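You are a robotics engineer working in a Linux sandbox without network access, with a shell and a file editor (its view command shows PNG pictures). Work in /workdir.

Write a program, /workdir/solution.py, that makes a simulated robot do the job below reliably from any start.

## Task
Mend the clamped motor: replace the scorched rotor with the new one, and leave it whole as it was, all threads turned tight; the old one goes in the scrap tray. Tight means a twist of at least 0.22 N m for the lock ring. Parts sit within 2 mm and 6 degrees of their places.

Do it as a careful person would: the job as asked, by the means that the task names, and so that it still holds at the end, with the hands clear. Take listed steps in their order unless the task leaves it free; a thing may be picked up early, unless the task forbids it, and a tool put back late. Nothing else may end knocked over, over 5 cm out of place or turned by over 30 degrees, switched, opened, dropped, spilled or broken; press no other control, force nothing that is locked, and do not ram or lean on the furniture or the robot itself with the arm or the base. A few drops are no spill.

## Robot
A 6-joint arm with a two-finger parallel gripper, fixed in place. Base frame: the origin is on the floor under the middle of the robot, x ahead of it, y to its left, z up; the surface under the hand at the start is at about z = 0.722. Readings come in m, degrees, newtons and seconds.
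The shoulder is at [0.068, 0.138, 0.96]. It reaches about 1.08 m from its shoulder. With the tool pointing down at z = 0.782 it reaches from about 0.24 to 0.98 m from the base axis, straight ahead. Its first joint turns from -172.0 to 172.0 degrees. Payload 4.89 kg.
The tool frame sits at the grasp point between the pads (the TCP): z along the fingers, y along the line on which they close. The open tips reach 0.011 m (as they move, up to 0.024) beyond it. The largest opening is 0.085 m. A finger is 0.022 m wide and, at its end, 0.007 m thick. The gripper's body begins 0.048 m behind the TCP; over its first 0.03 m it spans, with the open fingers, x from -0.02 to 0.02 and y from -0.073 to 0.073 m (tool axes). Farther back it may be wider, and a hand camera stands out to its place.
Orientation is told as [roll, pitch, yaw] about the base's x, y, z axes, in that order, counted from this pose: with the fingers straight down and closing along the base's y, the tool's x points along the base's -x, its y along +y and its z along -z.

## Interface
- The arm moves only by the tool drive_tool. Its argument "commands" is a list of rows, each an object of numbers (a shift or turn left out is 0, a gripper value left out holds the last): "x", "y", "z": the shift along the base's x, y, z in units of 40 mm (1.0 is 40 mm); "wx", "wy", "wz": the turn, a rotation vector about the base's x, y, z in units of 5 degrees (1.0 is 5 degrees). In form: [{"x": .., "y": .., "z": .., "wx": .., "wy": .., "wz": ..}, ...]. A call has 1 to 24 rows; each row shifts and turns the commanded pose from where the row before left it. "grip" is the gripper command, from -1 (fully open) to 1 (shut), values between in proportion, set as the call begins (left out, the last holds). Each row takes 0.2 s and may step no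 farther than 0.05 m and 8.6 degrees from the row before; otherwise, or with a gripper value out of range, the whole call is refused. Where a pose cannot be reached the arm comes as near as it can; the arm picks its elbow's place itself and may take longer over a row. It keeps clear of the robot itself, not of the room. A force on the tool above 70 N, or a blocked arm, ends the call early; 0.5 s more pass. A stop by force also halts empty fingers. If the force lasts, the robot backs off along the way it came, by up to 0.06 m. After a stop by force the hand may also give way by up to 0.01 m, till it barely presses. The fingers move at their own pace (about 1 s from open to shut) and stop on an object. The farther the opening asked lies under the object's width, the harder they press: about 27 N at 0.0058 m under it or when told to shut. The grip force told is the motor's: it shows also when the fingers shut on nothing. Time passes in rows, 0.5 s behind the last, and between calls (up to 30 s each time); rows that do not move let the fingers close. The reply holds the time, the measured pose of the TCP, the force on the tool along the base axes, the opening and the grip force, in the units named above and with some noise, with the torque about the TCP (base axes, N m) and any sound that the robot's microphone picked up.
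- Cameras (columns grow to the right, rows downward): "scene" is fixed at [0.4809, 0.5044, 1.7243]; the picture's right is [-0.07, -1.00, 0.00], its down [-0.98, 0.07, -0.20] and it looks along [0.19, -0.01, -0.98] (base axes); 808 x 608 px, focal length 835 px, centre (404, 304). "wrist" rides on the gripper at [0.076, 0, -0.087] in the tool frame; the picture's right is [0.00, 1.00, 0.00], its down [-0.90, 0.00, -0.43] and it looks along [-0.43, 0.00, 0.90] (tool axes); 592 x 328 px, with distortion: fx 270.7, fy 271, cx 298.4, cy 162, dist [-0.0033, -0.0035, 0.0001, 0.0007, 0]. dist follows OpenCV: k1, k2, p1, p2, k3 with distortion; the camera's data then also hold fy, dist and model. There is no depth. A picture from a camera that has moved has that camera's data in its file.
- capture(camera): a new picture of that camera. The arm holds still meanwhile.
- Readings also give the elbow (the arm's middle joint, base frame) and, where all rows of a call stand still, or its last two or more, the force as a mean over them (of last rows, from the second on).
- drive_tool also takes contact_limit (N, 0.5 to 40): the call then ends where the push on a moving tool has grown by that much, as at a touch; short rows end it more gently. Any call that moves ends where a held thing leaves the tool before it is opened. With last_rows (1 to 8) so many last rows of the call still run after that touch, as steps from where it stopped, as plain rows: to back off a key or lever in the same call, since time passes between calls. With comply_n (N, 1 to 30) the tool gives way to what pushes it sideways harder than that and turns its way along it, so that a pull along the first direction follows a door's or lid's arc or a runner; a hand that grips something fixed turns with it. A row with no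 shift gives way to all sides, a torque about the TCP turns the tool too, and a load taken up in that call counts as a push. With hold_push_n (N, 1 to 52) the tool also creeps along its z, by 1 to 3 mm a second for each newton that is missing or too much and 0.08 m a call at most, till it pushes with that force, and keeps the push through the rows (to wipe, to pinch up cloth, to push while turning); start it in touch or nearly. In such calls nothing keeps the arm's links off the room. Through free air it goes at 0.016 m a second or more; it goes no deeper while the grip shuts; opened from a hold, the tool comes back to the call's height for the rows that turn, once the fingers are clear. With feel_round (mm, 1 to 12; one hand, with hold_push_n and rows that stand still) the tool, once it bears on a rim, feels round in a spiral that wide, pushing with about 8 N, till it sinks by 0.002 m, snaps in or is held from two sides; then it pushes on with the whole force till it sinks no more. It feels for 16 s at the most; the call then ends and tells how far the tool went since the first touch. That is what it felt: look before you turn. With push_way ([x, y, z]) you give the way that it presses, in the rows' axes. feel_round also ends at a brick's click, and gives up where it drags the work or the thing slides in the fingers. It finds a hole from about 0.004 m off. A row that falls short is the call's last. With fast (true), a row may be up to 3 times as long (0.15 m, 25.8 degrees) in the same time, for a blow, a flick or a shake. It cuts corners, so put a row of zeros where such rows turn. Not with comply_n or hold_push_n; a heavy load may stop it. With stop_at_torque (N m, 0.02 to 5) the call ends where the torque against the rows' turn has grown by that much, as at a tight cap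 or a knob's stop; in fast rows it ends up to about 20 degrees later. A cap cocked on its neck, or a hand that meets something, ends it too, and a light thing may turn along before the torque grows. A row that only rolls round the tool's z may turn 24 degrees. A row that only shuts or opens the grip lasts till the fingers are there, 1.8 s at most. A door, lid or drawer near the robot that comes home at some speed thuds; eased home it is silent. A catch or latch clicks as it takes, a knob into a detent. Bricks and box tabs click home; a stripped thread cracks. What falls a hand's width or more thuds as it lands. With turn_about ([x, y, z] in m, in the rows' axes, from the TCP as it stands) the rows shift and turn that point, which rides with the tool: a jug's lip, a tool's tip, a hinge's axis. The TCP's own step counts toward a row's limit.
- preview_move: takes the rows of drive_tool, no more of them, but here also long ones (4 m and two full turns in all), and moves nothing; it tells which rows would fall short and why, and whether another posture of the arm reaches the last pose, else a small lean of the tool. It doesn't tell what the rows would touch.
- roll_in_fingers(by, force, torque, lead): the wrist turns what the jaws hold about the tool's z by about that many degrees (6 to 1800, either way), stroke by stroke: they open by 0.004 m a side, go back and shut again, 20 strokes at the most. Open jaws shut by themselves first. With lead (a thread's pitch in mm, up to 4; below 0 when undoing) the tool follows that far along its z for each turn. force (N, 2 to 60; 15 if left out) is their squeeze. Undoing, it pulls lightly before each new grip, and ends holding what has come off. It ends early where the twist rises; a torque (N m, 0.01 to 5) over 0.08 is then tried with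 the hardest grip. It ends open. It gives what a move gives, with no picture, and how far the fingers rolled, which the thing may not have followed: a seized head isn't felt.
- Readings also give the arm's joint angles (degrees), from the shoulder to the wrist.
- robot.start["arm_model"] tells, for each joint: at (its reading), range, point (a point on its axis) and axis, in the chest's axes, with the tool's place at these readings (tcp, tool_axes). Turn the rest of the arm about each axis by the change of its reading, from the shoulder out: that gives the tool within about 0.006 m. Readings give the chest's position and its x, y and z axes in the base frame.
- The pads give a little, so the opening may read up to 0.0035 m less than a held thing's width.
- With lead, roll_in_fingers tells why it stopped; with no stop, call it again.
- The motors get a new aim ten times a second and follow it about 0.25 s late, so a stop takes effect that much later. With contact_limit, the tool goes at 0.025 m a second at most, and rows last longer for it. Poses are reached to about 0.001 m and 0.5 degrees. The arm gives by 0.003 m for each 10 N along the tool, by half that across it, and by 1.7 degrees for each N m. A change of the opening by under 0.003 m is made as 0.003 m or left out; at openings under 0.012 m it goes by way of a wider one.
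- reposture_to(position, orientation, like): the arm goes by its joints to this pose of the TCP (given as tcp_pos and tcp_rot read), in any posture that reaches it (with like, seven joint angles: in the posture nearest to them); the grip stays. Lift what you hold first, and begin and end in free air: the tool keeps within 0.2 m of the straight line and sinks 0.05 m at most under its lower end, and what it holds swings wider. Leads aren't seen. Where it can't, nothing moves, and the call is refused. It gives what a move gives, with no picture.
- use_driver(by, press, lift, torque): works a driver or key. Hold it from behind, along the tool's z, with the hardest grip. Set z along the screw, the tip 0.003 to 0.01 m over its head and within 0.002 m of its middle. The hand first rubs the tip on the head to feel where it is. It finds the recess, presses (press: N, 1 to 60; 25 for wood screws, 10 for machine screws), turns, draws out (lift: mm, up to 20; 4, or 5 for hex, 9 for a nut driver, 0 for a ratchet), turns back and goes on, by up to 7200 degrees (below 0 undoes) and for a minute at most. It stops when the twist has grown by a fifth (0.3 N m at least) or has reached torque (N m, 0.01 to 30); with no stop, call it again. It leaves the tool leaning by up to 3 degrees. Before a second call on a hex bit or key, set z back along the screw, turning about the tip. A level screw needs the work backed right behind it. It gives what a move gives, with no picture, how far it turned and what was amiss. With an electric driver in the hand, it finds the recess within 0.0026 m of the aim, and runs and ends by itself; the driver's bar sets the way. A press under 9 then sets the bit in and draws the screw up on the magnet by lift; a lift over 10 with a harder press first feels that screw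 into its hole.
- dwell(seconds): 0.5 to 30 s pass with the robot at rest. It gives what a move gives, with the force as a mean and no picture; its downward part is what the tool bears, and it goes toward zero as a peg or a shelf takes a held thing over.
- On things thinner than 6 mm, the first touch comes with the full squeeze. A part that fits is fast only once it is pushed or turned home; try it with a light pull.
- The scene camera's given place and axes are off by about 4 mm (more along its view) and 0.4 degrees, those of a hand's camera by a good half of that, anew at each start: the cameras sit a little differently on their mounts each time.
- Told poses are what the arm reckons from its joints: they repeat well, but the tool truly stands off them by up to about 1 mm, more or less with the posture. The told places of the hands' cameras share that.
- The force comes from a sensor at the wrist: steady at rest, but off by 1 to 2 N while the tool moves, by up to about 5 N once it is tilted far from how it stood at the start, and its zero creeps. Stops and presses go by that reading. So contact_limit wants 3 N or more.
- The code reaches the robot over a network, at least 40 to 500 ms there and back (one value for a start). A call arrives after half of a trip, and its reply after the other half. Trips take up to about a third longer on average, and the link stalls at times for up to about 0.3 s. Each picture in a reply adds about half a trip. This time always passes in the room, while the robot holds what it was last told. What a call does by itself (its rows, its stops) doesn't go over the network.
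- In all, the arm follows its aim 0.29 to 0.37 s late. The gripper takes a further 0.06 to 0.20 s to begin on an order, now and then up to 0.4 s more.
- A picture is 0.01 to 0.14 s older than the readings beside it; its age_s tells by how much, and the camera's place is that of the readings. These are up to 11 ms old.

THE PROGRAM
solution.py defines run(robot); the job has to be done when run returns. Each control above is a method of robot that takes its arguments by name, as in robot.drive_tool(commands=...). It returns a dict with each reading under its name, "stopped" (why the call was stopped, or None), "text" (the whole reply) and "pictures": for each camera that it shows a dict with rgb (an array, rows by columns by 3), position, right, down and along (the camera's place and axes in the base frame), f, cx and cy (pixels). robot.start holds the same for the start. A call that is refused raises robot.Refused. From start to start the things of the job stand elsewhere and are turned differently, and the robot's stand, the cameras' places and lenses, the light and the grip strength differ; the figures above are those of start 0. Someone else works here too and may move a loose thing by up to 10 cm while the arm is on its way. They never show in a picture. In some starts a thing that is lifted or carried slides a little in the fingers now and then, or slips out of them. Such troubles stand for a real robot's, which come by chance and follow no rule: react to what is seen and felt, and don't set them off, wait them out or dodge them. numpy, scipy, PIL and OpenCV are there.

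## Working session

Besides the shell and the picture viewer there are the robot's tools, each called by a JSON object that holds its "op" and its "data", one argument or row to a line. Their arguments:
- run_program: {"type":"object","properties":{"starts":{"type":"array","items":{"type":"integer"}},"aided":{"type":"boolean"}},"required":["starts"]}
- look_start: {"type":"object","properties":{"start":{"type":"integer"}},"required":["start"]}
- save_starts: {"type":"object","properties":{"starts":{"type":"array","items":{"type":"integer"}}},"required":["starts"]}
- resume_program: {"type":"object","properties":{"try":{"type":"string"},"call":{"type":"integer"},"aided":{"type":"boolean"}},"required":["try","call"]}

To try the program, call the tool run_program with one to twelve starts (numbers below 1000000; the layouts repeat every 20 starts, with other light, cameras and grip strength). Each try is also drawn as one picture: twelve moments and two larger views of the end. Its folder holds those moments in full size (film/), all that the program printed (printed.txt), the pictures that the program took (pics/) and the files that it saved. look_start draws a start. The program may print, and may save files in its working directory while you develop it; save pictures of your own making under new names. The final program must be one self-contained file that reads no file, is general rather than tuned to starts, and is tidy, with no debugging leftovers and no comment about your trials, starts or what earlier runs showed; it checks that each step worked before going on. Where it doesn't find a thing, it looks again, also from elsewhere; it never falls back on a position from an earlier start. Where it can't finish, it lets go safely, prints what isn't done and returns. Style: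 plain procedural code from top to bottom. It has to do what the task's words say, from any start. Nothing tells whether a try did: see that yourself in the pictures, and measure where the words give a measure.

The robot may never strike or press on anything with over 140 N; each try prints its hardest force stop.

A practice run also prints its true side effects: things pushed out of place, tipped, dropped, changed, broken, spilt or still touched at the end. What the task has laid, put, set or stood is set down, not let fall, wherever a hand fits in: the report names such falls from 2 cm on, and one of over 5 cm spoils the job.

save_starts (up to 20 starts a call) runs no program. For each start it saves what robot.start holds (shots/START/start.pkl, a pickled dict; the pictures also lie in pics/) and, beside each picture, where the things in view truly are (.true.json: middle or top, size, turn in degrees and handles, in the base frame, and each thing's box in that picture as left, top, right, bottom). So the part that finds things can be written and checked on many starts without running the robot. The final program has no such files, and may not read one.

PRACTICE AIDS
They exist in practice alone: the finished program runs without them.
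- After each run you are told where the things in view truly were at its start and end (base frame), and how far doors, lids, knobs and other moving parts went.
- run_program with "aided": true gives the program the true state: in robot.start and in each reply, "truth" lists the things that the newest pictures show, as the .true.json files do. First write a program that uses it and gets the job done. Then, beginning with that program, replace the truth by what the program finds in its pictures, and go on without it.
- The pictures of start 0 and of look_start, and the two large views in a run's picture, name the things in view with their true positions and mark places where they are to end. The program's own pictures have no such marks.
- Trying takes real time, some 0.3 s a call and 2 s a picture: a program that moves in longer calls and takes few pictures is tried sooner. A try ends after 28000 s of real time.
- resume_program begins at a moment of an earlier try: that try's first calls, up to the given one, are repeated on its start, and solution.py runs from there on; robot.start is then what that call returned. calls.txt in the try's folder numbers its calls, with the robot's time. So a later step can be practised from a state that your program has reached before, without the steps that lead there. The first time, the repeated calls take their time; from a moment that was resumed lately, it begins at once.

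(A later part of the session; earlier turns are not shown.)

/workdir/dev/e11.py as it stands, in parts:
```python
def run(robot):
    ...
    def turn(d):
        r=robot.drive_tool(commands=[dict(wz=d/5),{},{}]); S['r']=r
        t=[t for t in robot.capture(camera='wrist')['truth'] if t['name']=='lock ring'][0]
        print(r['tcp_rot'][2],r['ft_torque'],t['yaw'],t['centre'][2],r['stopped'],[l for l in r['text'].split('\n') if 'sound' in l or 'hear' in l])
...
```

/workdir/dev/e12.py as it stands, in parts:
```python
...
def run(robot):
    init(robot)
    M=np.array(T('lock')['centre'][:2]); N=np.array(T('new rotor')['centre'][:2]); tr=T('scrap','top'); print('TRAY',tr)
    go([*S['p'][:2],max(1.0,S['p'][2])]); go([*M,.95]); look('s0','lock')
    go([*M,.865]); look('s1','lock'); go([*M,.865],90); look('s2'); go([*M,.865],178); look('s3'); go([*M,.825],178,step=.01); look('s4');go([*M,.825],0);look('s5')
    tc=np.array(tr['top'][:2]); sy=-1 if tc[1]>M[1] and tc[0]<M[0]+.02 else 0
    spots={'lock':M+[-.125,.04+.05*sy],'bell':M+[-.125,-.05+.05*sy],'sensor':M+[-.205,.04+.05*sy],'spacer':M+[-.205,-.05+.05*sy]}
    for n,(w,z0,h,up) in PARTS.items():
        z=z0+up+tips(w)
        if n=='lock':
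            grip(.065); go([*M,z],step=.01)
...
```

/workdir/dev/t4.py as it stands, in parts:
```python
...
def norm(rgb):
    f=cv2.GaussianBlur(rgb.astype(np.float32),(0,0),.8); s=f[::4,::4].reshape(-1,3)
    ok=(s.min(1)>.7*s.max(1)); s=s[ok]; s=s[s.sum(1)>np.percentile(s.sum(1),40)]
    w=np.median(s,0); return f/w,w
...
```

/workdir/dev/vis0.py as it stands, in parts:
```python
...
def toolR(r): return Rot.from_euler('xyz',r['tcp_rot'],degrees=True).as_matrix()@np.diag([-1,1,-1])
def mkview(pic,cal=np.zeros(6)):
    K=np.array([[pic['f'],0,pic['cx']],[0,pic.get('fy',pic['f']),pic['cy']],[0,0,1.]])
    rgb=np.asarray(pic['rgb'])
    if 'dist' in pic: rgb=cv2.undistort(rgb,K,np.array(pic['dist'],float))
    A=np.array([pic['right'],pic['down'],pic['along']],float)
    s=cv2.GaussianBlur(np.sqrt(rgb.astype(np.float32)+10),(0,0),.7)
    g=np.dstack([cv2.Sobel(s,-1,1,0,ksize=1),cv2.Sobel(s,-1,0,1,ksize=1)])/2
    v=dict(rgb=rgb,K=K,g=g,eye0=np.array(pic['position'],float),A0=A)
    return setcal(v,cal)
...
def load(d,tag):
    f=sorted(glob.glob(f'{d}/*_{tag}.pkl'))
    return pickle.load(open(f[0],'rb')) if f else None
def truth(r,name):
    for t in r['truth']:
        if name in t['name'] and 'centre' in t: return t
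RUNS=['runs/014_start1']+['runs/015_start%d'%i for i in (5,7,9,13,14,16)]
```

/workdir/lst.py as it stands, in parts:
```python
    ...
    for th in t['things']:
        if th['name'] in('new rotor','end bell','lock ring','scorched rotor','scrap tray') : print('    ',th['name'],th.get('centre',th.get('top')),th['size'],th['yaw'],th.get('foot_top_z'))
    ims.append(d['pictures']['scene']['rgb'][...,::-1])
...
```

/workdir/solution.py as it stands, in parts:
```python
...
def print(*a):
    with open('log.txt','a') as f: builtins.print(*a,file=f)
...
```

View /workdir/v.png

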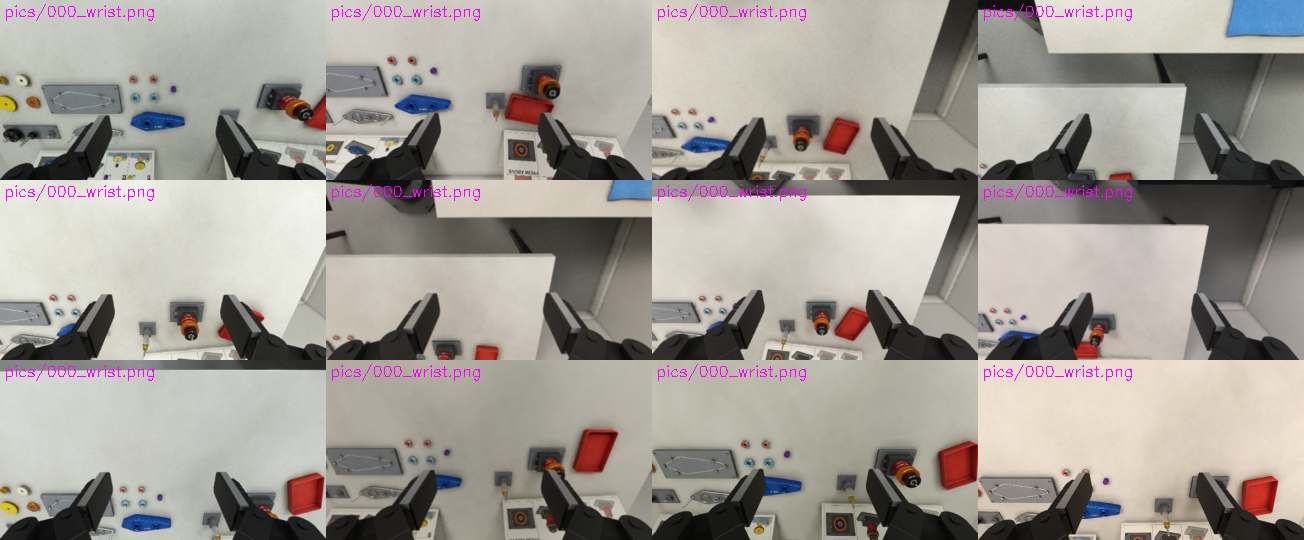

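```bash
cd /workdir && mkdir -p src && cat > src/a_vision.py <<'EOF'
"""Mend the clamped motor.

The lock ring, end bell, sensor ring and spacer are taken off and parked on the table, the
scorched rotor is laid in the scrap tray, the new rotor goes in, the parts go back in reverse
order and the ring is turned tight.  Things are found by their colour and measured by fitting
their outlines to the pictures.  Lengths are in m and angles in degrees, unless noted.
"""
import cv2
import numpy as np
from scipy.optimize import least_squares
from scipy.spatial.transform import Rotation

TABLE = 0.722
UP = np.array([0.0, 0.0, 1.0])
UPRIGHT = np.eye(3)

# Shapes, in mm about the thing's own axis and middle (a rotor's middle is its brass collar).
#   solids: (inner radius, outer radius, bottom, top)     rims: (radius, height) of round edges
#   paint: (colour, radius, height)                       blob: (colour, radius) as seen from afar
ROTOR = dict(
    solids=[(0, 2.5, -71.5, 32.5), (0, 7.9, -6, 6), (0, 9.9, -60, -6)],
    rims=[(7.8, 5.9), (2.5, 32), (9.3, -6), (2.5, 7), (9.9, -60)],
    blob=("brass", 9))
SHAPES = {
    "motor": dict(
        solids=[(0, 3.3, 0, 13), (0, 18.5, -24, 0), (0, 25.7, -32, -17), (0, 21, -60, -32)],
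        rims=[(7.9, 0.2), (18.4, -1.1), (25.2, -16.9), (25.7, -31.8)],
        paint=[("orange", 22.5, -17), ("pale", 6, 0), ("black", 13, 0)], blob=("orange", 26)),
    "housing": dict(
        solids=[(11, 21, -40, 0), (0, 9, -5, 11), (0, 3.3, 0, 37)],
        rims=[(20.4, -0.1), (17, 0), (12.2, 0.1)],
        paint=[("red", 18.8, 0)]),
    "lock ring": dict(
        solids=[(21.3, 25.7, -7.5, 7.5), (19, 25.7, 5, 7.5)],
        rims=[(25.2, 7.1), (19.1, 7.3), (25.7, -7.2), (21.3, -7.4)],
        paint=[("orange", 22.3, 7.5), ("orange", 25.7, 1), ("orange", 23.5, -7.5)],
        blob=("orange", 26)),
    "end bell": dict(
        solids=[(3.5, 18.5, -12, 12), (3.5, 20.9, -12, -9)],
        rims=[(8, 12.2), (18.3, 10.8), (20.5, -11.5), (4, 12.2), (20.8, -9.2)],
        paint=[("black", 13, 12), ("pale", 6, 12), ("black", 18.5, 2), ("black", 19.5, -12)],
        blob=("black", 21)),
    "sensor ring": dict(
        solids=[(8.3, 15.7, -4.5, 4.5)],
        rims=[(15.6, 4), (8.5, 4), (15.4, -4.1), (8.6, -3.7)],
        paint=[("green", 9.8, 4.5), ("green", 15.7, 1), ("green", 12, -4.5)], blob=("green", 16)),
    "spacer": dict(
        solids=[(2.6, 6.8, -4, 4)],
        rims=[(6.8, 4), (2.55, 3.7), (6.7, -3.9), (2.55, -3.9)],
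        paint=[("cream", 4.8, 4), ("cream", 6.8, 0), ("cream", 4.8, -4)], blob=("cream", 8)),
    "old rotor": dict(ROTOR, paint=[("brass", 5.5, 6), ("brass", 7.9, 2), ("brown", 9.9, -20),
                                    ("brown", 9.9, -45)]),
    "new rotor": dict(ROTOR, paint=[("brass", 5.5, 6), ("brass", 7.9, 2), ("pale", 9.9, -20)]),
    "tray": dict(box=(69.5, 44.5, 12), blob=("red", 55)),
}

# Ranges of hue, saturation and brightness, with the table taken as white.
COLOURS = {
    "red": (-15, 11, 0.5, 1, 0.15, 9), "orange": (14, 33, 0.55, 1, 0.2, 9),
    "brass": (33, 52, 0.5, 1, 0.2, 9), "green": (105, 170, 0.22, 1, 0.1, 9),
    "cream": (25, 80, 0.04, 0.25, 0.35, 9), "pale": (-60, 300, 0, 0.25, 0.3, 9),
    "black": (-60, 300, 0, 0.45, 0, 0.22), "brown": (5, 45, 0.25, 0.8, 0.07, 0.45),
}


# ---------------------------------------------------------------- seeing

def make_view(picture):
    """A picture made ready for measuring: its camera, its slopes and its colour masks."""
    lens = np.array([[picture["f"], 0, picture["cx"]],
                     [0, picture.get("fy", picture["f"]), picture["cy"]], [0, 0, 1.0]])
    rgb = np.asarray(picture["rgb"], np.float32)
    if picture.get("dist") is not None:
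        maps = cv2.initUndistortRectifyMap(lens, np.array(picture["dist"], float), None, lens,
                                           rgb.shape[1::-1], cv2.CV_32FC1)
        rgb = cv2.remap(rgb, *maps, cv2.INTER_LINEAR, borderMode=cv2.BORDER_REPLICATE)
    smooth = cv2.GaussianBlur(np.sqrt(rgb + 10), (0, 0), 0.7)
    slopes = np.dstack([np.gradient(smooth, axis=1), np.gradient(smooth, axis=0)])
    grey = rgb[::4, ::4].reshape(-1, 3)
    grey = grey[grey.min(1) >= 0.7 * grey.max(1)]
    white = np.median(grey[grey.sum(1) >= np.percentile(grey.sum(1), 40)], axis=0)
    hue, sat, value = cv2.split(cv2.cvtColor(cv2.GaussianBlur(rgb, (0, 0), 0.8) / white,
                                             cv2.COLOR_RGB2HSV))
    hue = (hue + 60) % 360 - 60
    masks = {name: ((hue >= h0) & (hue <= h1) & (sat >= s0) & (sat <= s1)
                    & (value >= v0) & (value <= v1)).astype(np.float32)
             for name, (h0, h1, s0, s1, v0, v1) in COLOURS.items()}
    masks["bare"] = ((sat < 0.12) & (value > 0.6)).astype(np.float32)
    return dict(lens=lens, slopes=slopes, masks=masks, eye=np.array(picture["position"], float),
                axes=np.array([picture["right"], picture["down"], picture["along"]], float))


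def remounted(view, mount):
    """The view with its camera shifted by mount[:3] and turned by mount[3:], in its own axes."""
    return dict(view, eye=view["eye"] + mount[:3] @ view["axes"],
                axes=Rotation.from_rotvec(mount[3:], degrees=True).as_matrix() @ view["axes"])


def project(view, points):
    seen = (points - view["eye"]) @ (view["lens"] @ view["axes"]).T
    return seen[..., :2] / np.maximum(seen[..., 2:], 1e-3)


def sample(image, pixels):
    return cv2.remap(image, pixels.astype(np.float32), None, cv2.INTER_LINEAR)


def circle(radius, height):
    angles = np.linspace(0, 2 * np.pi, 4 * int(np.clip(radius, 6, 16)), endpoint=False)
    return np.column_stack([radius * np.cos(angles), radius * np.sin(angles), height + 0 * angles])


def unhidden(points, solids, eye):
    """Which of a shape's points are not covered by the shape itself."""
    rays = (eye - points) / np.linalg.norm(eye - points, axis=1, keepdims=True)
    path = points[:, None] + rays[:, None] * np.geomspace(1.2, 120, 60)[:, None]
    radius, height = np.hypot(path[..., 0], path[..., 1]), path[..., 2]
    free = np.ones(len(points), bool)
    for inner, outer, low, high in solids:
        free &= ~((radius > (inner + 0.6 if inner else -1)) & (radius < outer - 0.6)
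                  & (height > low + 0.5) & (height < high - 0.5)).any(1)
    return free


def outline(shape, eye):
    """Edge points (in runs of four) and coloured points of a shape as seen from eye."""
    if "box" in shape:
        x, y, z = shape["box"]
        edges, inside = [], []
        for side in np.array([[x, 0, 0], [-x, 0, 0], [0, y, 0], [0, -y, 0]]):
            span = np.array([x - 8, y - 8, 0]) * (side == 0)
            line = side + np.linspace(-span, span, 24)
            edges += [line + z * UP] + [line - z * UP] * int(eye @ side > side @ side)
            inside.append(line * 0.9 + z * UP)
        return np.vstack(edges) / 1000, [("red", np.vstack(inside) / 1000)]
    edges = [circle(*rim) for rim in shape["rims"]]
    for _, outer, low, high in shape["solids"]:
        if high - low > 7 and np.hypot(*eye[:2]) > 2 * outer:
            for side in (-1, 1):
                angle = np.arctan2(eye[1], eye[0]) + side * np.arccos(outer / np.hypot(*eye[:2]))
                foot = outer * np.array([np.cos(angle), np.sin(angle), 0])
                edges.append(np.linspace(foot + (low + 1) * UP, foot + (high - 1) * UP,
                                         4 * int(1 + (high - low) / 16)))
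    edges = np.vstack(edges)
    edges = edges[np.repeat(unhidden(edges, shape["solids"], eye).reshape(-1, 4).all(1), 4)]
    paint = [(colour, circle(radius, height)) for colour, radius, height in shape["paint"]]
    paint = [(colour, ring[unhidden(ring, shape["solids"], eye)] / 1000) for colour, ring in paint]
    return edges / 1000, [(colour, ring) for colour, ring in paint if len(ring)]


def likeness(view, name, centres, turns):
    """For each pose of a thing, how strong its edges are and what share has its colours."""
    edges, paint = outline(SHAPES[name], 1000 * (view["eye"] - centres[0]) @ turns[0])
    pixels = project(view, centres[:, None] + edges @ turns.transpose(0, 2, 1))
    slope = sample(view["slopes"], pixels).reshape(len(centres), -1, 4, 6).mean(2)
    along = pixels[:, 3::4] - pixels[:, ::4]
    along /= np.linalg.norm(along, axis=2, keepdims=True) + 1e-9
    across = slope[..., :3] * along[..., 1:] - slope[..., 3:] * along[..., :1]
    hits = [sample(view["masks"][colour],
                   project(view, centres[:, None] + ring @ turns.transpose(0, 2, 1)))
            for colour, ring in paint]
    return np.log1p(np.linalg.norm(across, axis=2) / 0.3).mean(1), np.hstack(hits).mean(1)


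def fit(views, name, centre, turn=UPRIGHT, shifts=(), swings=()):
    """The pose that suits the views best, within the given shifts and rotation vectors."""
    freedom = np.array([[*shift, 0, 0, 0] for shift in shifts]
                       + [[0, 0, 0, *swing] for swing in swings])
    random = np.random.default_rng(0)
    best = np.zeros((1, len(freedom)))
    for spread, count, keep in ((1, 300 * len(freedom) ** 2, 30), (0.25, 600, 12), (0.1, 400, 5),
                                (0.04, 300, 2), (0.015, 200, 1)):
        tries = best[random.integers(len(best), size=count)]
        tries = np.vstack([best, tries + random.uniform(-spread, spread, tries.shape)])
        steps = tries @ freedom
        centres = centre + steps[:, :3]
        turns = Rotation.from_rotvec(steps[:, 3:], degrees=True).as_matrix() @ turn
        edge, colour = np.mean([likeness(view, name, centres, turns) for view in views], axis=0)
        order = np.argsort(-edge - colour)[:keep]
        best = tries[order]
    i = order[0]
    return dict(centre=centres[i], turn=turns[i], edge=edge[i], colour=colour[i],
                score=edge[i] + colour[i])


def level(reach):
    return [[reach, 0, 0], [0, reach, 0]]


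def blobs(view, name, height):
    """Places at this height that show a patch of the thing's colour and size, likeliest first."""
    colour, radius = SHAPES[name]["blob"]
    x, y = np.meshgrid(np.arange(0.2, 1.1, 0.002), np.arange(-0.4, 0.9, 0.002))
    plane = np.dstack([x, y, np.full_like(x, height)])
    mask = sample(view["masks"][colour], project(view, plane))
    contrast = (cv2.GaussianBlur(mask, (0, 0), radius * 0.45)
                - cv2.GaussianBlur(mask, (0, 0), radius * 0.9))
    peaks = (contrast > 0.04) & (contrast == cv2.dilate(contrast, np.ones((radius, radius))))
    return plane[peaks][np.argsort(-contrast[peaks])]
EOF
cat > dev/tv.py <<'EOF'
import sys,pickle,glob,time; sys.path.insert(0,'src'); sys.path.insert(0,'dev')
from a_vision import *
from vis0 import load,truth,RUNS,toolR
np.set_printoptions(precision=2,suppress=True,linewidth=170)
def Rz(a): return Rotation.from_euler('z',a,degrees=True).as_matrix()
def draw(view,rgb,name,pose,box=60,size=300):
    e,p=outline(SHAPES[name],1000*(view['eye']-pose['centre'])@pose['turn']); uv=project(view,pose['centre']+e@pose['turn'].T); c=np.round(uv.mean(0)); sc=size/(2*box+1)
    im=cv2.resize(cv2.getRectSubPix(np.ascontiguousarray(rgb[...,::-1]),(2*box+1,2*box+1),tuple(map(float,c))),(size,size),interpolation=cv2.INTER_CUBIC)
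    for q in uv: cv2.circle(im,tuple(np.round((q-c+box+.5)*sc-.5).astype(int)),1,(255,255,0),-1)
    return im
EOF
cat > dev/t5.py <<'EOF'
from tv import *
for i in range(20):
    s=pickle.load(open(f'shots/{i}/start.pkl','rb')); import json; T=json.load(open(f'shots/{i}/pics/000_scene.true.json'))['things']
    M=[t['centre'] for t in T if t['name']=='lock ring']; tr=[t for t in T if t['name']=='scrap tray']
    print(i,'tcp',s['tcp_pos'],s['tcp_rot'],'M',M[0][:2] if M else None)
    for cam in ('scene','wrist'):
        v=make_view(s['pictures'][cam]); out=[]
        for b in blobs(v,'motor',TABLE+.08)[:6]:
            f=fit([v],'motor',b+[0,0,.022],shifts=level(.02)); 
            if f['score']>1.3 or (M and np.linalg.norm(f['centre'][:2]-M[0][:2])<.03): out.append('%s%.2f/%.2f'%('*' if M and np.linalg.norm(f['centre'][:2]-M[0][:2])<.03 else '',f['edge'],f['colour']))
        o2=[]
        for b in blobs(v,'tray',TABLE+.012)[:3]:
            f=max((fit([v],'tray',b,Rz(a),level(.02),[[0,0,25]]) for a in (0,45,90,135)),key=lambda f:f['score'])
            ok=tr and np.linalg.norm(f['centre'][:2]-tr[0]['top'][:2])<.03
            if ok or f['score']>1.3: o2.append('%s%.2f/%.2f'%('*' if ok else '',f['edge'],f['colour'])+(' e%.0f,%.0f'%(1e3*np.linalg.norm(f['centre'][:2]-tr[0]['top'][:2]),(np.degrees(np.arctan2(f['turn'][1,0],f['turn'][0,0]))-tr[0]['yaw'])%180-90) if ok else ''))
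        print('    ',cam,out,' tray',o2)
EOF
time python3 dev/t5.py
```

```text
0 tcp [0.5501, 0.1057, 1.0373] [0.0, 0.0, 0.0] M [0.685, 0.45]
     scene ['*1.92/1.00', '1.35/0.18']  tray ['*1.77/1.00 e5,-0']
     wrist ['*1.83/0.97']  tray ['*0.87/0.27 e10,-22']
1 tcp [0.5515, 0.0976, 1.0523] [-0.1, 0.0, -0.1] M [0.635, 0.25]
     scene ['*1.90/0.99', '1.35/0.17']  tray ['*1.81/1.00 e6,0', '1.29/0.08']
     wrist ['*1.76/1.00', '1.12/0.21']  tray ['*1.35/0.82 e5,5']
2 tcp [0.3729, 0.2979, 1.0579] [0.0, 0.0, 0.0] M [0.635, 0.25]
     scene ['*1.84/0.99', '1.29/0.22']  tray ['*1.77/1.00 e7,0']
     wrist ['*1.79/0.87']  tray ['*1.61/1.00 e1,1']
3 tcp [0.1915, 0.5921, 1.0208] [-0.1, -0.1, 0.0] M [0.685, 0.35]
     scene ['*1.99/1.00', '1.29/0.26', '1.13/0.19']  tray ['*1.85/1.00 e1,-0']
     wrist []  tray []
4 tcp [0.4148, 0.2763, 1.0341] [0.0, 0.1, 0.0] M [0.685, 0.35]
     scene ['*1.94/0.99', '1.39/0.19']  tray ['*1.82/1.00 e12,-1', '1.32/0.07']
     wrist ['*2.04/0.97']  tray []
5 tcp [0.2863, 0.479, 1.0665] [0.0, 0.0, 0.0] M [0.735, 0.35]
     scene ['*1.97/0.99', '1.23/0.20']  tray ['*1.75/1.00 e9,-0']
     wrist ['*1.33/0.40']  tray ['*1.64/1.00 e8,-0']
6 tcp [0.2141, 0.5269, 1.0474] [0.0, 0.0, -0.1] M [0.685, 0.35]
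     scene ['*2.09/0.99', '1.37/0.17', '1.08/0.24']  tray ['*1.96/1.00 e9,1']
     wrist []  tray ['*1.13/0.56 e28,2']
7 tcp [0.5862, 0.0961, 1.1029] [0.0, 0.0, -0.1] M [0.635, 0.4]
     scene ['*2.09/0.99', '1.32/0.23']  tray ['*1.95/1.00 e5,-0']
     wrist ['*2.07/0.97', '1.00/0.34', '1.19/0.23']  tray ['*1.37/0.86 e22,-1']
8 tcp [0.325, 0.3806, 1.0766] [0.0, 0.0, 0.0] M [0.635, 0.4]
     scene ['*2.07/0.99', '1.39/0.18', '1.11/0.23']  tray ['*1.97/1.00 e10,-1']
     wrist ['*2.02/0.93']  tray ['*1.69/1.00 e8,-0']
9 tcp [0.3491, 0.4676, 1.0965] [0.0, 0.0, 0.0] M [0.735, 0.3]
     scene ['*1.82/0.96', '1.31/0.18']  tray ['*1.87/1.00 e4,0']
     wrist ['*1.70/0.73']  tray ['1.34/0.46']
10 tcp [0.4879, -0.0034, 1.0065] [-0.1, 0.0, 0.0] M [0.785, 0.3]
     scene ['*2.13/1.00', '1.26/0.19', '0.98/0.33']  tray ['*2.01/1.00 e3,0']
     wrist ['0.98/0.36', '1.04/0.36']  tray ['*1.73/0.98 e6,-0']
11 tcp [0.4721, 0.2683, 1.0604] [0.0, 0.0, 0.0] M [0.635, 0.45]
     scene ['*1.98/1.00', '1.41/0.24']  tray ['*1.89/1.00 e5,-0']
     wrist ['1.19/0.18', '*1.18/0.56', '1.05/0.36']  tray ['*1.73/1.00 e4,-0']
12 tcp [0.5352, 0.166, 1.019] [0.0, 0.0, 0.0] M [0.685, 0.4]
     scene ['*2.03/1.00', '1.45/0.24', '1.27/0.13']  tray ['*2.09/1.00 e13,0', '1.44/0.07']
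     wrist ['*1.94/0.98', '1.17/0.17', '1.00/0.32']  tray ['*1.17/0.99 e24,1']
13 tcp [0.5307, 0.2791, 1.0577] [0.0, 0.0, 0.1] M [0.635, 0.4]
     scene ['*2.18/1.00', '1.46/0.18', '1.17/0.21']  tray ['*2.09/1.00 e2,-0']
     wrist ['*1.97/0.99', '1.28/0.17', '1.13/0.26']  tray ['*1.90/1.00 e1,-0', '1.40/0.00']
14 tcp [0.4179, 0.3758, 1.0864] [0.0, 0.0, 0.0] M [0.785, 0.45]
     scene ['*1.97/1.00', '1.37/0.19', '1.25/0.05']  tray ['*1.89/1.00 e8,0']
     wrist ['*2.00/0.93']  tray ['*1.07/0.51 e29,-80']
15 tcp [0.4456, 0.4043, 1.0663] [0.3, 0.4, 0.0] M [0.635, 0.35]
     scene ['*1.85/1.00', '1.35/0.24']  tray ['*1.53/0.82 e6,2', '1.36/0.06']
     wrist ['*1.99/0.97']  tray ['*1.90/1.00 e3,-0']
16 tcp [0.2577, 0.4162, 1.0029] [0.0, 0.0, 0.0] M [0.635, 0.35]
     scene ['*2.08/1.00', '1.39/0.23']  tray ['*1.64/1.00 e9,0']
     wrist ['*0.73/0.28']  tray ['*1.29/0.92 e19,2']
17 tcp [0.5522, 0.0958, 1.0085] [0.1, -0.1, -0.1] M [0.785, 0.3]
     scene ['*1.92/0.99', '1.25/0.23']  tray ['*1.90/1.00 e4,0']
     wrist []  tray ['*1.78/0.91 e5,1']
18 tcp [0.5763, 0.2211, 1.0701] [0.0, -0.1, 0.0] M [0.635, 0.35]
     scene ['*2.06/1.00', '1.38/0.15', '1.07/0.24']  tray ['*1.83/1.00 e6,0', '1.36/0.16']
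     wrist ['*1.94/1.00', '1.36/0.19', '1.24/0.15']  tray ['*1.85/1.00 e2,-0']
19 tcp [0.4156, 0.2749, 1.0347] [0.1, 0.1, -0.1] M [0.685, 0.25]
     scene ['*1.87/0.98', '1.16/0.23']  tray ['*1.82/1.00 e6,-0', '1.31/0.08']
     wrist ['*1.91/0.97']  tray ['*1.86/1.00 e5,0']
real	0m31.344s
user	0m31.466s
sys	0m0.721s
```

```bash
cd /workdir && cat > dev/t6.py <<'EOF'
from tv import *
NM={'lock':'lock ring','bell':'end bell','sensor':'sensor ring','spacer':'spacer','new':'new rotor','scorch':'old rotor'}
cals={}; E={}
for d in RUNS:
    views=[];px=[]
    for tag in ['s0','s1','s2','s3','s4','s5']:
        r=load(d,tag); v=make_view(r['pictures']['wrist']); M=np.array([*truth(r,'lock')['centre'][:2],.824])
        f=fit([v],'motor',M,shifts=level(.008)); views.append(v); px.append(project(v,f['centre']))
    def res(p): return np.r_[np.concatenate([project(remounted(v,p[2:]),M+[*p[:2],0])-u for v,u in zip(views,px)])/.25,p[2:5]/.002,p[5:]/.2]
    s=least_squares(res,np.zeros(8),x_scale=[.001]*5+[.1]*3); off=np.r_[s.x[:2],0]; mount=s.x[2:]; cals[d]=(mount,off)
    print(d,s.x[:5]*1e3,s.x[5:],'rms %.2f'%(np.sqrt(np.mean(s.fun[:12]**2))*.25))
    for tag,n in [(a+'_'+n,n) for n in ['lock','bell','sensor','spacer'] for a in ['far','near','pre','done','grip','regrip','reup','recarry']]+[(a+'_new','new') for a in ['far','pre','grip','up','carry','done']]+[('pre_old','scorch')]:
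        r=load(d,tag); t=truth(r,n) if r else None
        if not t: continue
        v=remounted(make_view(r['pictures']['wrist']),mount); c=np.array(t['centre'])+off+(.0195*UP if n in('new','scorch') else 0)
        if tag.split('_')[0] in('grip','regrip','reup','recarry','up','carry'):
            R=toolR(r); f=fit([v],NM[n],c,shifts=[R[:,0]*.006,R[:,2]*.008,R[:,1]*.0007],swings=[R[:,1]*12])
            e=np.r_[(f['centre']-c)*1e3,np.degrees(f['turn'][0,2])]
        else:
            f=fit([v],NM[n],c,shifts=level(.012)); e=np.r_[(f['centre']-c)*1e3,0]
        E.setdefault(tag,[]).append(np.r_[e,f['edge'],f['colour']])
    r=load(d,'pre_old'); v=remounted(make_view(r['pictures']['wrist']),mount); c=M+off-.024*UP; f=fit([v],'housing',c,shifts=level(.004)); E.setdefault('housing',[]).append(np.r_[(f['centre']-c)*1e3,0,f['edge'],f['colour']])
for k,e in E.items():
    e=np.array(e); print('%-15s'%k,'mean',e[:,:4].mean(0),'sd',e[:,:4].std(0),'min edge/col',e[:,4:].min(0))
pickle.dump(cals,open('dev/cals2.pkl','wb'))
EOF
time python3 dev/t6.py
```

```text
runs/014_start1 [-0.31  0.19  1.67 -0.37 -3.92] [-0.16  0.17  0.09] rms 0.43
runs/015_start5 [ 0.2   0.26  2.5  -0.22 -0.24] [ 0.01 -0.17 -0.05] rms 0.22
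runs/015_start7 [ 0.62 -1.07 -0.17 -0.55  0.72] [ 0.11 -0.18 -0.08] rms 0.30
runs/015_start9 [ 0.48  0.08  0.17  0.13 -4.41] [-0.35  0.08  0.04] rms 0.27
runs/015_start13 [-0.82 -0.06  0.79  0.83  0.79] [ 0.2  -0.07 -0.02] rms 0.13
runs/015_start14 [-0.77 -0.15 -0.7  -2.24  0.24] [-0.05  0.03  0.01] rms 0.22
runs/015_start16 [-0.27 -0.28 -2.28 -1.03  1.22] [ 0.08 -0.18 -0.12] rms 0.28
far_lock        mean [1.1  0.11 0.   0.  ] sd [0.36 0.35 0.   0.  ] min edge/col [1.54 0.91]
near_lock       mean [0.97 0.03 0.   0.  ] sd [0.21 0.26 0.   0.  ] min edge/col [1.46 0.91]
grip_lock       mean [-0.58  0.06  0.87  2.19] sd [0.82 0.25 1.49 0.57] min edge/col [1.41 0.65]
regrip_lock     mean [0.38 0.   0.54 0.29] sd [0.81 0.34 1.88 0.22] min edge/col [1.38 1.  ]
reup_lock       mean [0.13 0.05 0.58 0.06] sd [0.68 0.26 1.59 0.08] min edge/col [1.4  0.99]
recarry_lock    mean [ 0.45 -0.03  0.72  0.46] sd [0.76 0.22 1.86 0.24] min edge/col [1.53 0.99]
far_bell        mean [ 0.4  -0.09  0.    0.  ] sd [0.3  0.58 0.   0.  ] min edge/col [2.08 0.72]
near_bell       mean [0.11 0.02 0.   0.  ] sd [0.15 0.35 0.   0.  ] min edge/col [2.05 0.71]
pre_bell        mean [0.45 0.01 0.   0.  ] sd [0.15 0.13 0.   0.  ] min edge/col [1.78 0.77]
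done_bell       mean [ 0.37 -0.09  0.    0.  ] sd [0.33 0.13 0.   0.  ] min edge/col [1.81 0.75]
grip_bell       mean [ 0.74  0.   -0.15 -1.45] sd [1.02 0.28 1.71 0.22] min edge/col [1.75 0.87]
regrip_bell     mean [-0.29  0.03  0.81 -0.46] sd [0.9  0.26 1.57 0.31] min edge/col [1.85 0.84]
reup_bell       mean [-0.24 -0.07  0.54 -0.78] sd [0.76 0.32 1.87 0.55] min edge/col [1.93 0.8 ]
recarry_bell    mean [ 0.87 -0.21  0.06 -2.32] sd [0.86 0.24 1.25 0.84] min edge/col [1.77 0.89]
far_sensor      mean [0.64 0.03 0.   0.  ] sd [0.37 0.59 0.   0.  ] min edge/col [1.61 0.77]
near_sensor     mean [ 0.52 -0.04  0.    0.  ] sd [0.21 0.34 0.   0.  ] min edge/col [1.49 0.84]
pre_sensor      mean [0.13 0.26 0.   0.  ] sd [0.14 0.55 0.   0.  ] min edge/col [1.34 0.56]
done_sensor     mean [0.09 0.08 0.   0.  ] sd [0.27 0.59 0.   0.  ] min edge/col [1.34 0.57]
grip_sensor     mean [ 1.25  0.23 -2.11 -1.94] sd [1.4  0.16 2.64 1.3 ] min edge/col [1.19 0.74]
regrip_sensor   mean [ 0.94 -0.15 -1.14 -1.67] sd [1.6  0.36 2.68 1.22] min edge/col [1.25 0.95]
reup_sensor     mean [ 0.67  0.02 -1.24 -1.57] sd [1.35 0.3  3.35 1.43] min edge/col [1.45 0.89]
recarry_sensor  mean [ 0.35  0.06 -0.36 -1.38] sd [1.15 0.27 1.8  0.85] min edge/col [0. 0.]
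far_spacer      mean [0.26 0.28 0.   0.  ] sd [0.4  0.63 0.   0.  ] min edge/col [1.5  0.91]
near_spacer     mean [-0.05  0.18  0.    0.  ] sd [0.33 0.39 0.   0.  ] min edge/col [1.53 1.  ]
pre_spacer      mean [ 0.03 -0.12  0.    0.  ] sd [0.37 0.22 0.   0.  ] min edge/col [1.09 0.93]
done_spacer     mean [-0.16  0.02  0.    0.  ] sd [0.3  0.23 0.   0.  ] min edge/col [1.23 0.91]
grip_spacer     mean [ 5.91 -0.12  1.21 -5.6 ] sd [1.73 0.41 6.15 4.93] min edge/col [1.   0.36]
regrip_spacer   mean [ 4.89 -0.18 -6.26 -6.78] sd [2.28 0.42 3.26 1.31] min edge/col [1.29 0.67]
reup_spacer     mean [ 0.72 -0.09 -1.05 -3.18] sd [2.45 0.46 4.   3.12] min edge/col [1.19 0.66]
recarry_spacer  mean [-0.58 -0.57  0.67  2.23] sd [4.6  0.63 6.04 5.35] min edge/col [1.1  0.61]
far_new         mean [ 0.87 -0.03  0.    0.  ] sd [0.23 0.38 0.   0.  ] min edge/col [1.   0.81]
pre_new         mean [ 0.82 -0.02  0.    0.  ] sd [0.45 0.28 0.   0.  ] min edge/col [1.04 0.84]
grip_new        mean [ 2.85  0.13 -3.53  0.25] sd [3.13 0.38 4.52 4.52] min edge/col [1.41 0.82]
up_new          mean [ 4.55  0.06 -6.16  4.02] sd [2.03 0.55 3.25 4.42] min edge/col [1.19 0.78]
carry_new       mean [ 4.12  0.15 -5.75  5.03] sd [2.72 0.34 4.59 6.3 ] min edge/col [1.36 0.81]
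done_new        mean [0.27 0.16 0.   0.  ] sd [0.27 0.3  0.   0.  ] min edge/col [1.04 0.44]
pre_old         mean [-0.25  0.06  0.    0.  ] sd [0.41 0.18 0.   0.  ] min edge/col [1.13 0.29]
housing         mean [ 0.42 -0.03  0.    0.  ] sd [0.16 0.09 0.   0.  ] min edge/col [1.52 0.98]
real	0m32.781s
user	0m31.502s
sys	0m1.877s
```

```bash
cd /workdir && cat > dev/t7.py <<'EOF'
from tv import *
cals=pickle.load(open('dev/cals2.pkl','rb')); ims=[]
for d in ['runs/015_start16','runs/015_start13']:
  mount,off=cals[d]
  for tag,n,nm,box in [('carry_new','new','new rotor',80),('low_old','scorch','old rotor',110),('regrip_spacer','spacer','spacer',35),('recarry_spacer','spacer','spacer',35)]:
    r=load(d,tag); t=truth(r,n); v=remounted(make_view(r['pictures']['wrist']),mount); turn=np.eye(3)
    if n=='scorch':
        R=toolR(r); a=-(R[:,0]+R[:,2])/2**.5; turn=np.c_[np.cross(R[:,1],a),R[:,1],a]
    c=np.array(t['centre'])+off+(.0195*turn[:,2] if n!='spacer' else 0)
    ims.append(draw(v,r['pictures']['wrist']['rgb'],nm,dict(centre=c,turn=turn),box,390))
cv2.imwrite('v.png',np.vstack([np.hstack(ims[:4]),np.hstack(ims[4:])]))
EOF
python3 dev/t7.py
```

```text
(no output)
```

View /workdir/v.png

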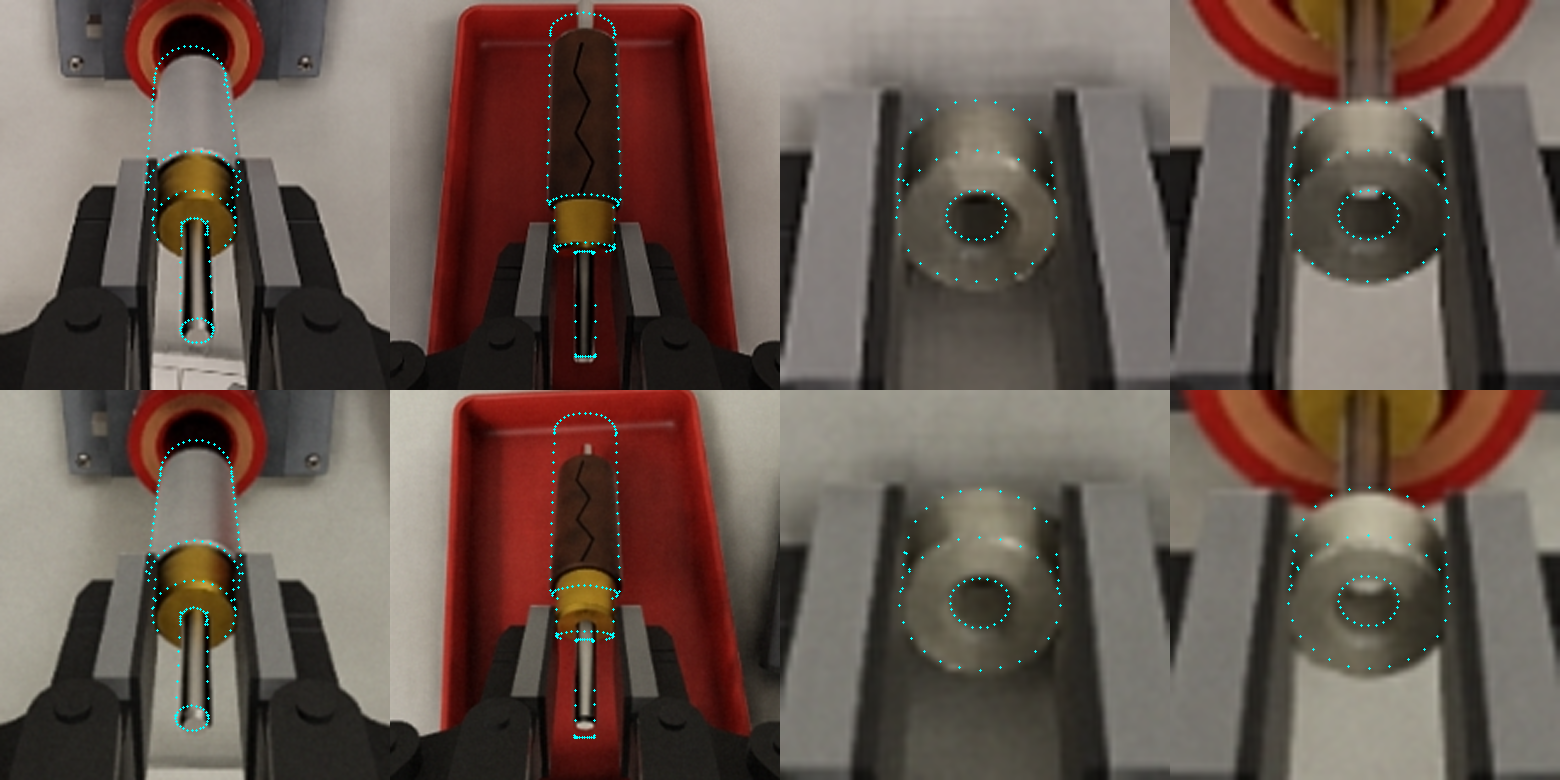

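```bash
cd /workdir && python3 - <<'EOF'
s=open('src/a_vision.py').read()
s=s.replace("""    solids=[(0, 2.5, -71.5, 32.5), (0, 7.9, -6, 6), (0, 9.9, -60, -6)],
    rims=[(7.8, 5.9), (2.5, 32), (9.3, -6), (2.5, 7), (9.9, -60)],""","""    solids=[(0, 2.5, 6, 32.5), (0, 7.9, -6, 6), (0, 9.8, -56, -6)],
    rims=[(7.8, 6), (2.5, 32.2), (9.3, -5.6), (2.5, 6.8), (9.7, -55.6)],""")
s=s.replace("""    pixels = project(view, centres[:, None] + edges @ turns.transpose(0, 2, 1))
""","""    if "jaws" in view:
        by_pads = (abs(edges @ turns[0].T @ view["jaws"]) > 0.8) & (edges[:, 2] > -0.02)
        edges = edges[np.repeat(by_pads.reshape(-1, 4).sum(1) < 2, 4)]
    pixels = project(view, centres[:, None] + edges @ turns.transpose(0, 2, 1))
""")
open('src/a_vision.py','w').write(s)
EOF
cat > dev/t8.py <<'EOF'
from tv import *
cals=pickle.load(open('dev/cals2.pkl','rb'))
NM={'lock':'lock ring','bell':'end bell','sensor':'sensor ring','spacer':'spacer','new':'new rotor','scorch':'old rotor'}
for n,tags in [(n,['regrip_'+n,'reup_'+n,'recarry_'+n]) for n in ['lock','bell','sensor','spacer']]+[('new',['grip_new','up_new','carry_new'])]:
  A=[]
  for d in RUNS:
    mount,off=cals[d]; row=[]
    for tag in tags:
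        r=load(d,tag); t=truth(r,n) if r else None
        if not t or r['finger_gap']<.01: break
        v=remounted(make_view(r['pictures']['wrist']),mount); c=np.array(t['centre'])+off+(.0195*UP if n in('new','scorch') else 0)
        R=toolR(r); v['jaws']=R[:,1]/(r['finger_gap']/2)
        f=fit([v],NM[n],c,shifts=[R[:,0]*.006,R[:,2]*.008,R[:,1]*.0007],swings=[R[:,1]*12]); g=fit([v],NM[n],c,shifts=[R[:,0]*.004,R[:,1]*.0007])
        row.append(np.r_[(f['centre']-c)[[0,2]]*1e3,np.degrees(f['turn'][0,2]),(g['centre']-c)[0]*1e3,f['score']-g['score']])
    if len(row)==3:
        A.append(row)
        if n in('spacer','new'): print('   ',*row)
  A=np.array(A); D=(A[:,1:]-A[:,:1]).reshape(-1,5); print(n,'mean',A.reshape(-1,5).mean(0),'sd',A.reshape(-1,5).std(0),'gain max %.2f'%A[...,4].max(),'diff mean',D.mean(0)[:4],'sd',D.std(0)[:4])
EOF
time python3 dev/t8.py
```

```text
lock mean [ 0.76 -0.05  0.1   0.73  0.09] sd [0.96 2.09 0.26 0.51 0.09] gain max 0.29 diff mean [-0.39  0.6   0.04  0.  ] sd [0.5  1.1  0.34 0.38]
bell mean [ 0.03  0.46 -0.87  0.34  0.11] sd [1.46 2.03 1.04 0.53 0.07] gain max 0.31 diff mean [ 1.41 -1.48 -1.4   0.05] sd [1.1  0.91 0.84 0.44]
sensor mean [ 1.1  -1.37 -2.22  0.1   0.09] sd [1.35 2.44 0.94 0.46 0.06] gain max 0.26 diff mean [-0.2   0.33 -0.04 -0.04] sd [0.48 0.78 0.36 0.47]
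    [ 1.87 -3.13 -2.16 -0.47  0.02] [ 1.32 -2.83 -2.5  -0.8   0.03] [ 0.39 -1.14 -4.43 -0.63  0.07]
    [ 6.75 -9.83 -7.36 -0.49  0.15] [ 3.83 -5.96  4.02 -0.6   0.04] [ 4.34 -6.42  3.76 -0.11  0.03]
    [ 2.26 -2.47 -4.05  0.24  0.12] [-0.97  1.4  -3.03 -0.2   0.04] [-0.64  0.99  5.39  0.08  0.09]
    [ 7.58 -8.84 -9.06  0.09  0.09] [ 0.7  -1.8  -2.48 -0.61  0.02] [  6.87  -8.52 -12.31  -0.27   0.08]
    [ 0.36 -0.49 -3.66 -0.04  0.1 ] [-1.21  2.25 -3.7   0.44  0.06] [-0.09  1.27  4.49  1.03  0.09]
    [ 0.81 -0.73 -6.09 -0.1   0.11] [ 0.39 -0.93  3.13 -0.6   0.08] [ 0.27 -0.47 -5.67 -0.48  0.04]
    [ 1.47 -1.02 -3.84  0.46  0.12] [ 0.51  0.81 -7.44  1.08  0.08] [-4.59  6.02  5.22  0.23  0.05]
spacer mean [ 1.53 -1.99 -2.47 -0.08  0.07] sd [2.87 3.9  4.91 0.51 0.04] gain max 0.15 diff mean [-2.22  2.69  4.06 -0.06] sd [1.99 2.23 5.46 0.49]
    [ 5.2  -7.64 -0.53  1.4   0.28] [ 4.03 -5.81  0.2   0.75  0.24] [ 6.24 -8.62  2.58  0.72  0.12]
    [ 2.97 -3.7  -0.67  0.81  0.18] [ 3.43 -3.55  2.16  1.13  0.03] [ 5.34 -7.72  3.42 -0.28  0.1 ]
    [-0.19 -0.   -1.51  0.19  0.18] [ 4.62 -6.34  6.16  0.52  0.06] [ 2.55 -2.87  1.28  0.29  0.  ]
    [ 5.9  -5.17  1.14  1.39  0.07] [ 6.89 -9.46  2.35  0.67  0.06] [ 3.86 -3.86  1.3   0.81  0.04]
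    [-0.02  0.36 -1.21  0.13  0.06] [ 5.14 -7.23  8.69  1.44  0.03] [ 0.93 -1.01  0.43  0.25  0.  ]
    [ 0.01  0.29 -2.07  0.68  0.16] [ 0.91 -0.91 -0.11  0.2   0.02] [ 1.22 -1.56  0.51  0.14  0.01]
    [ 3.78 -4.64  2.42  0.92 -0.  ] [ 5.86 -9.88 11.08  0.03  0.1 ] [ 2.46 -4.63 13.55  0.58  0.07]
new mean [ 3.39 -4.47  2.44  0.61  0.09] sd [2.18 3.15 4.04 0.47 0.08] gain max 0.28 diff mean [ 1.3  -2.32  4.18 -0.27] sd [2.01 2.75 3.47 0.61]
real	0m12.059s
user	0m12.221s
sys	0m0.511s
```

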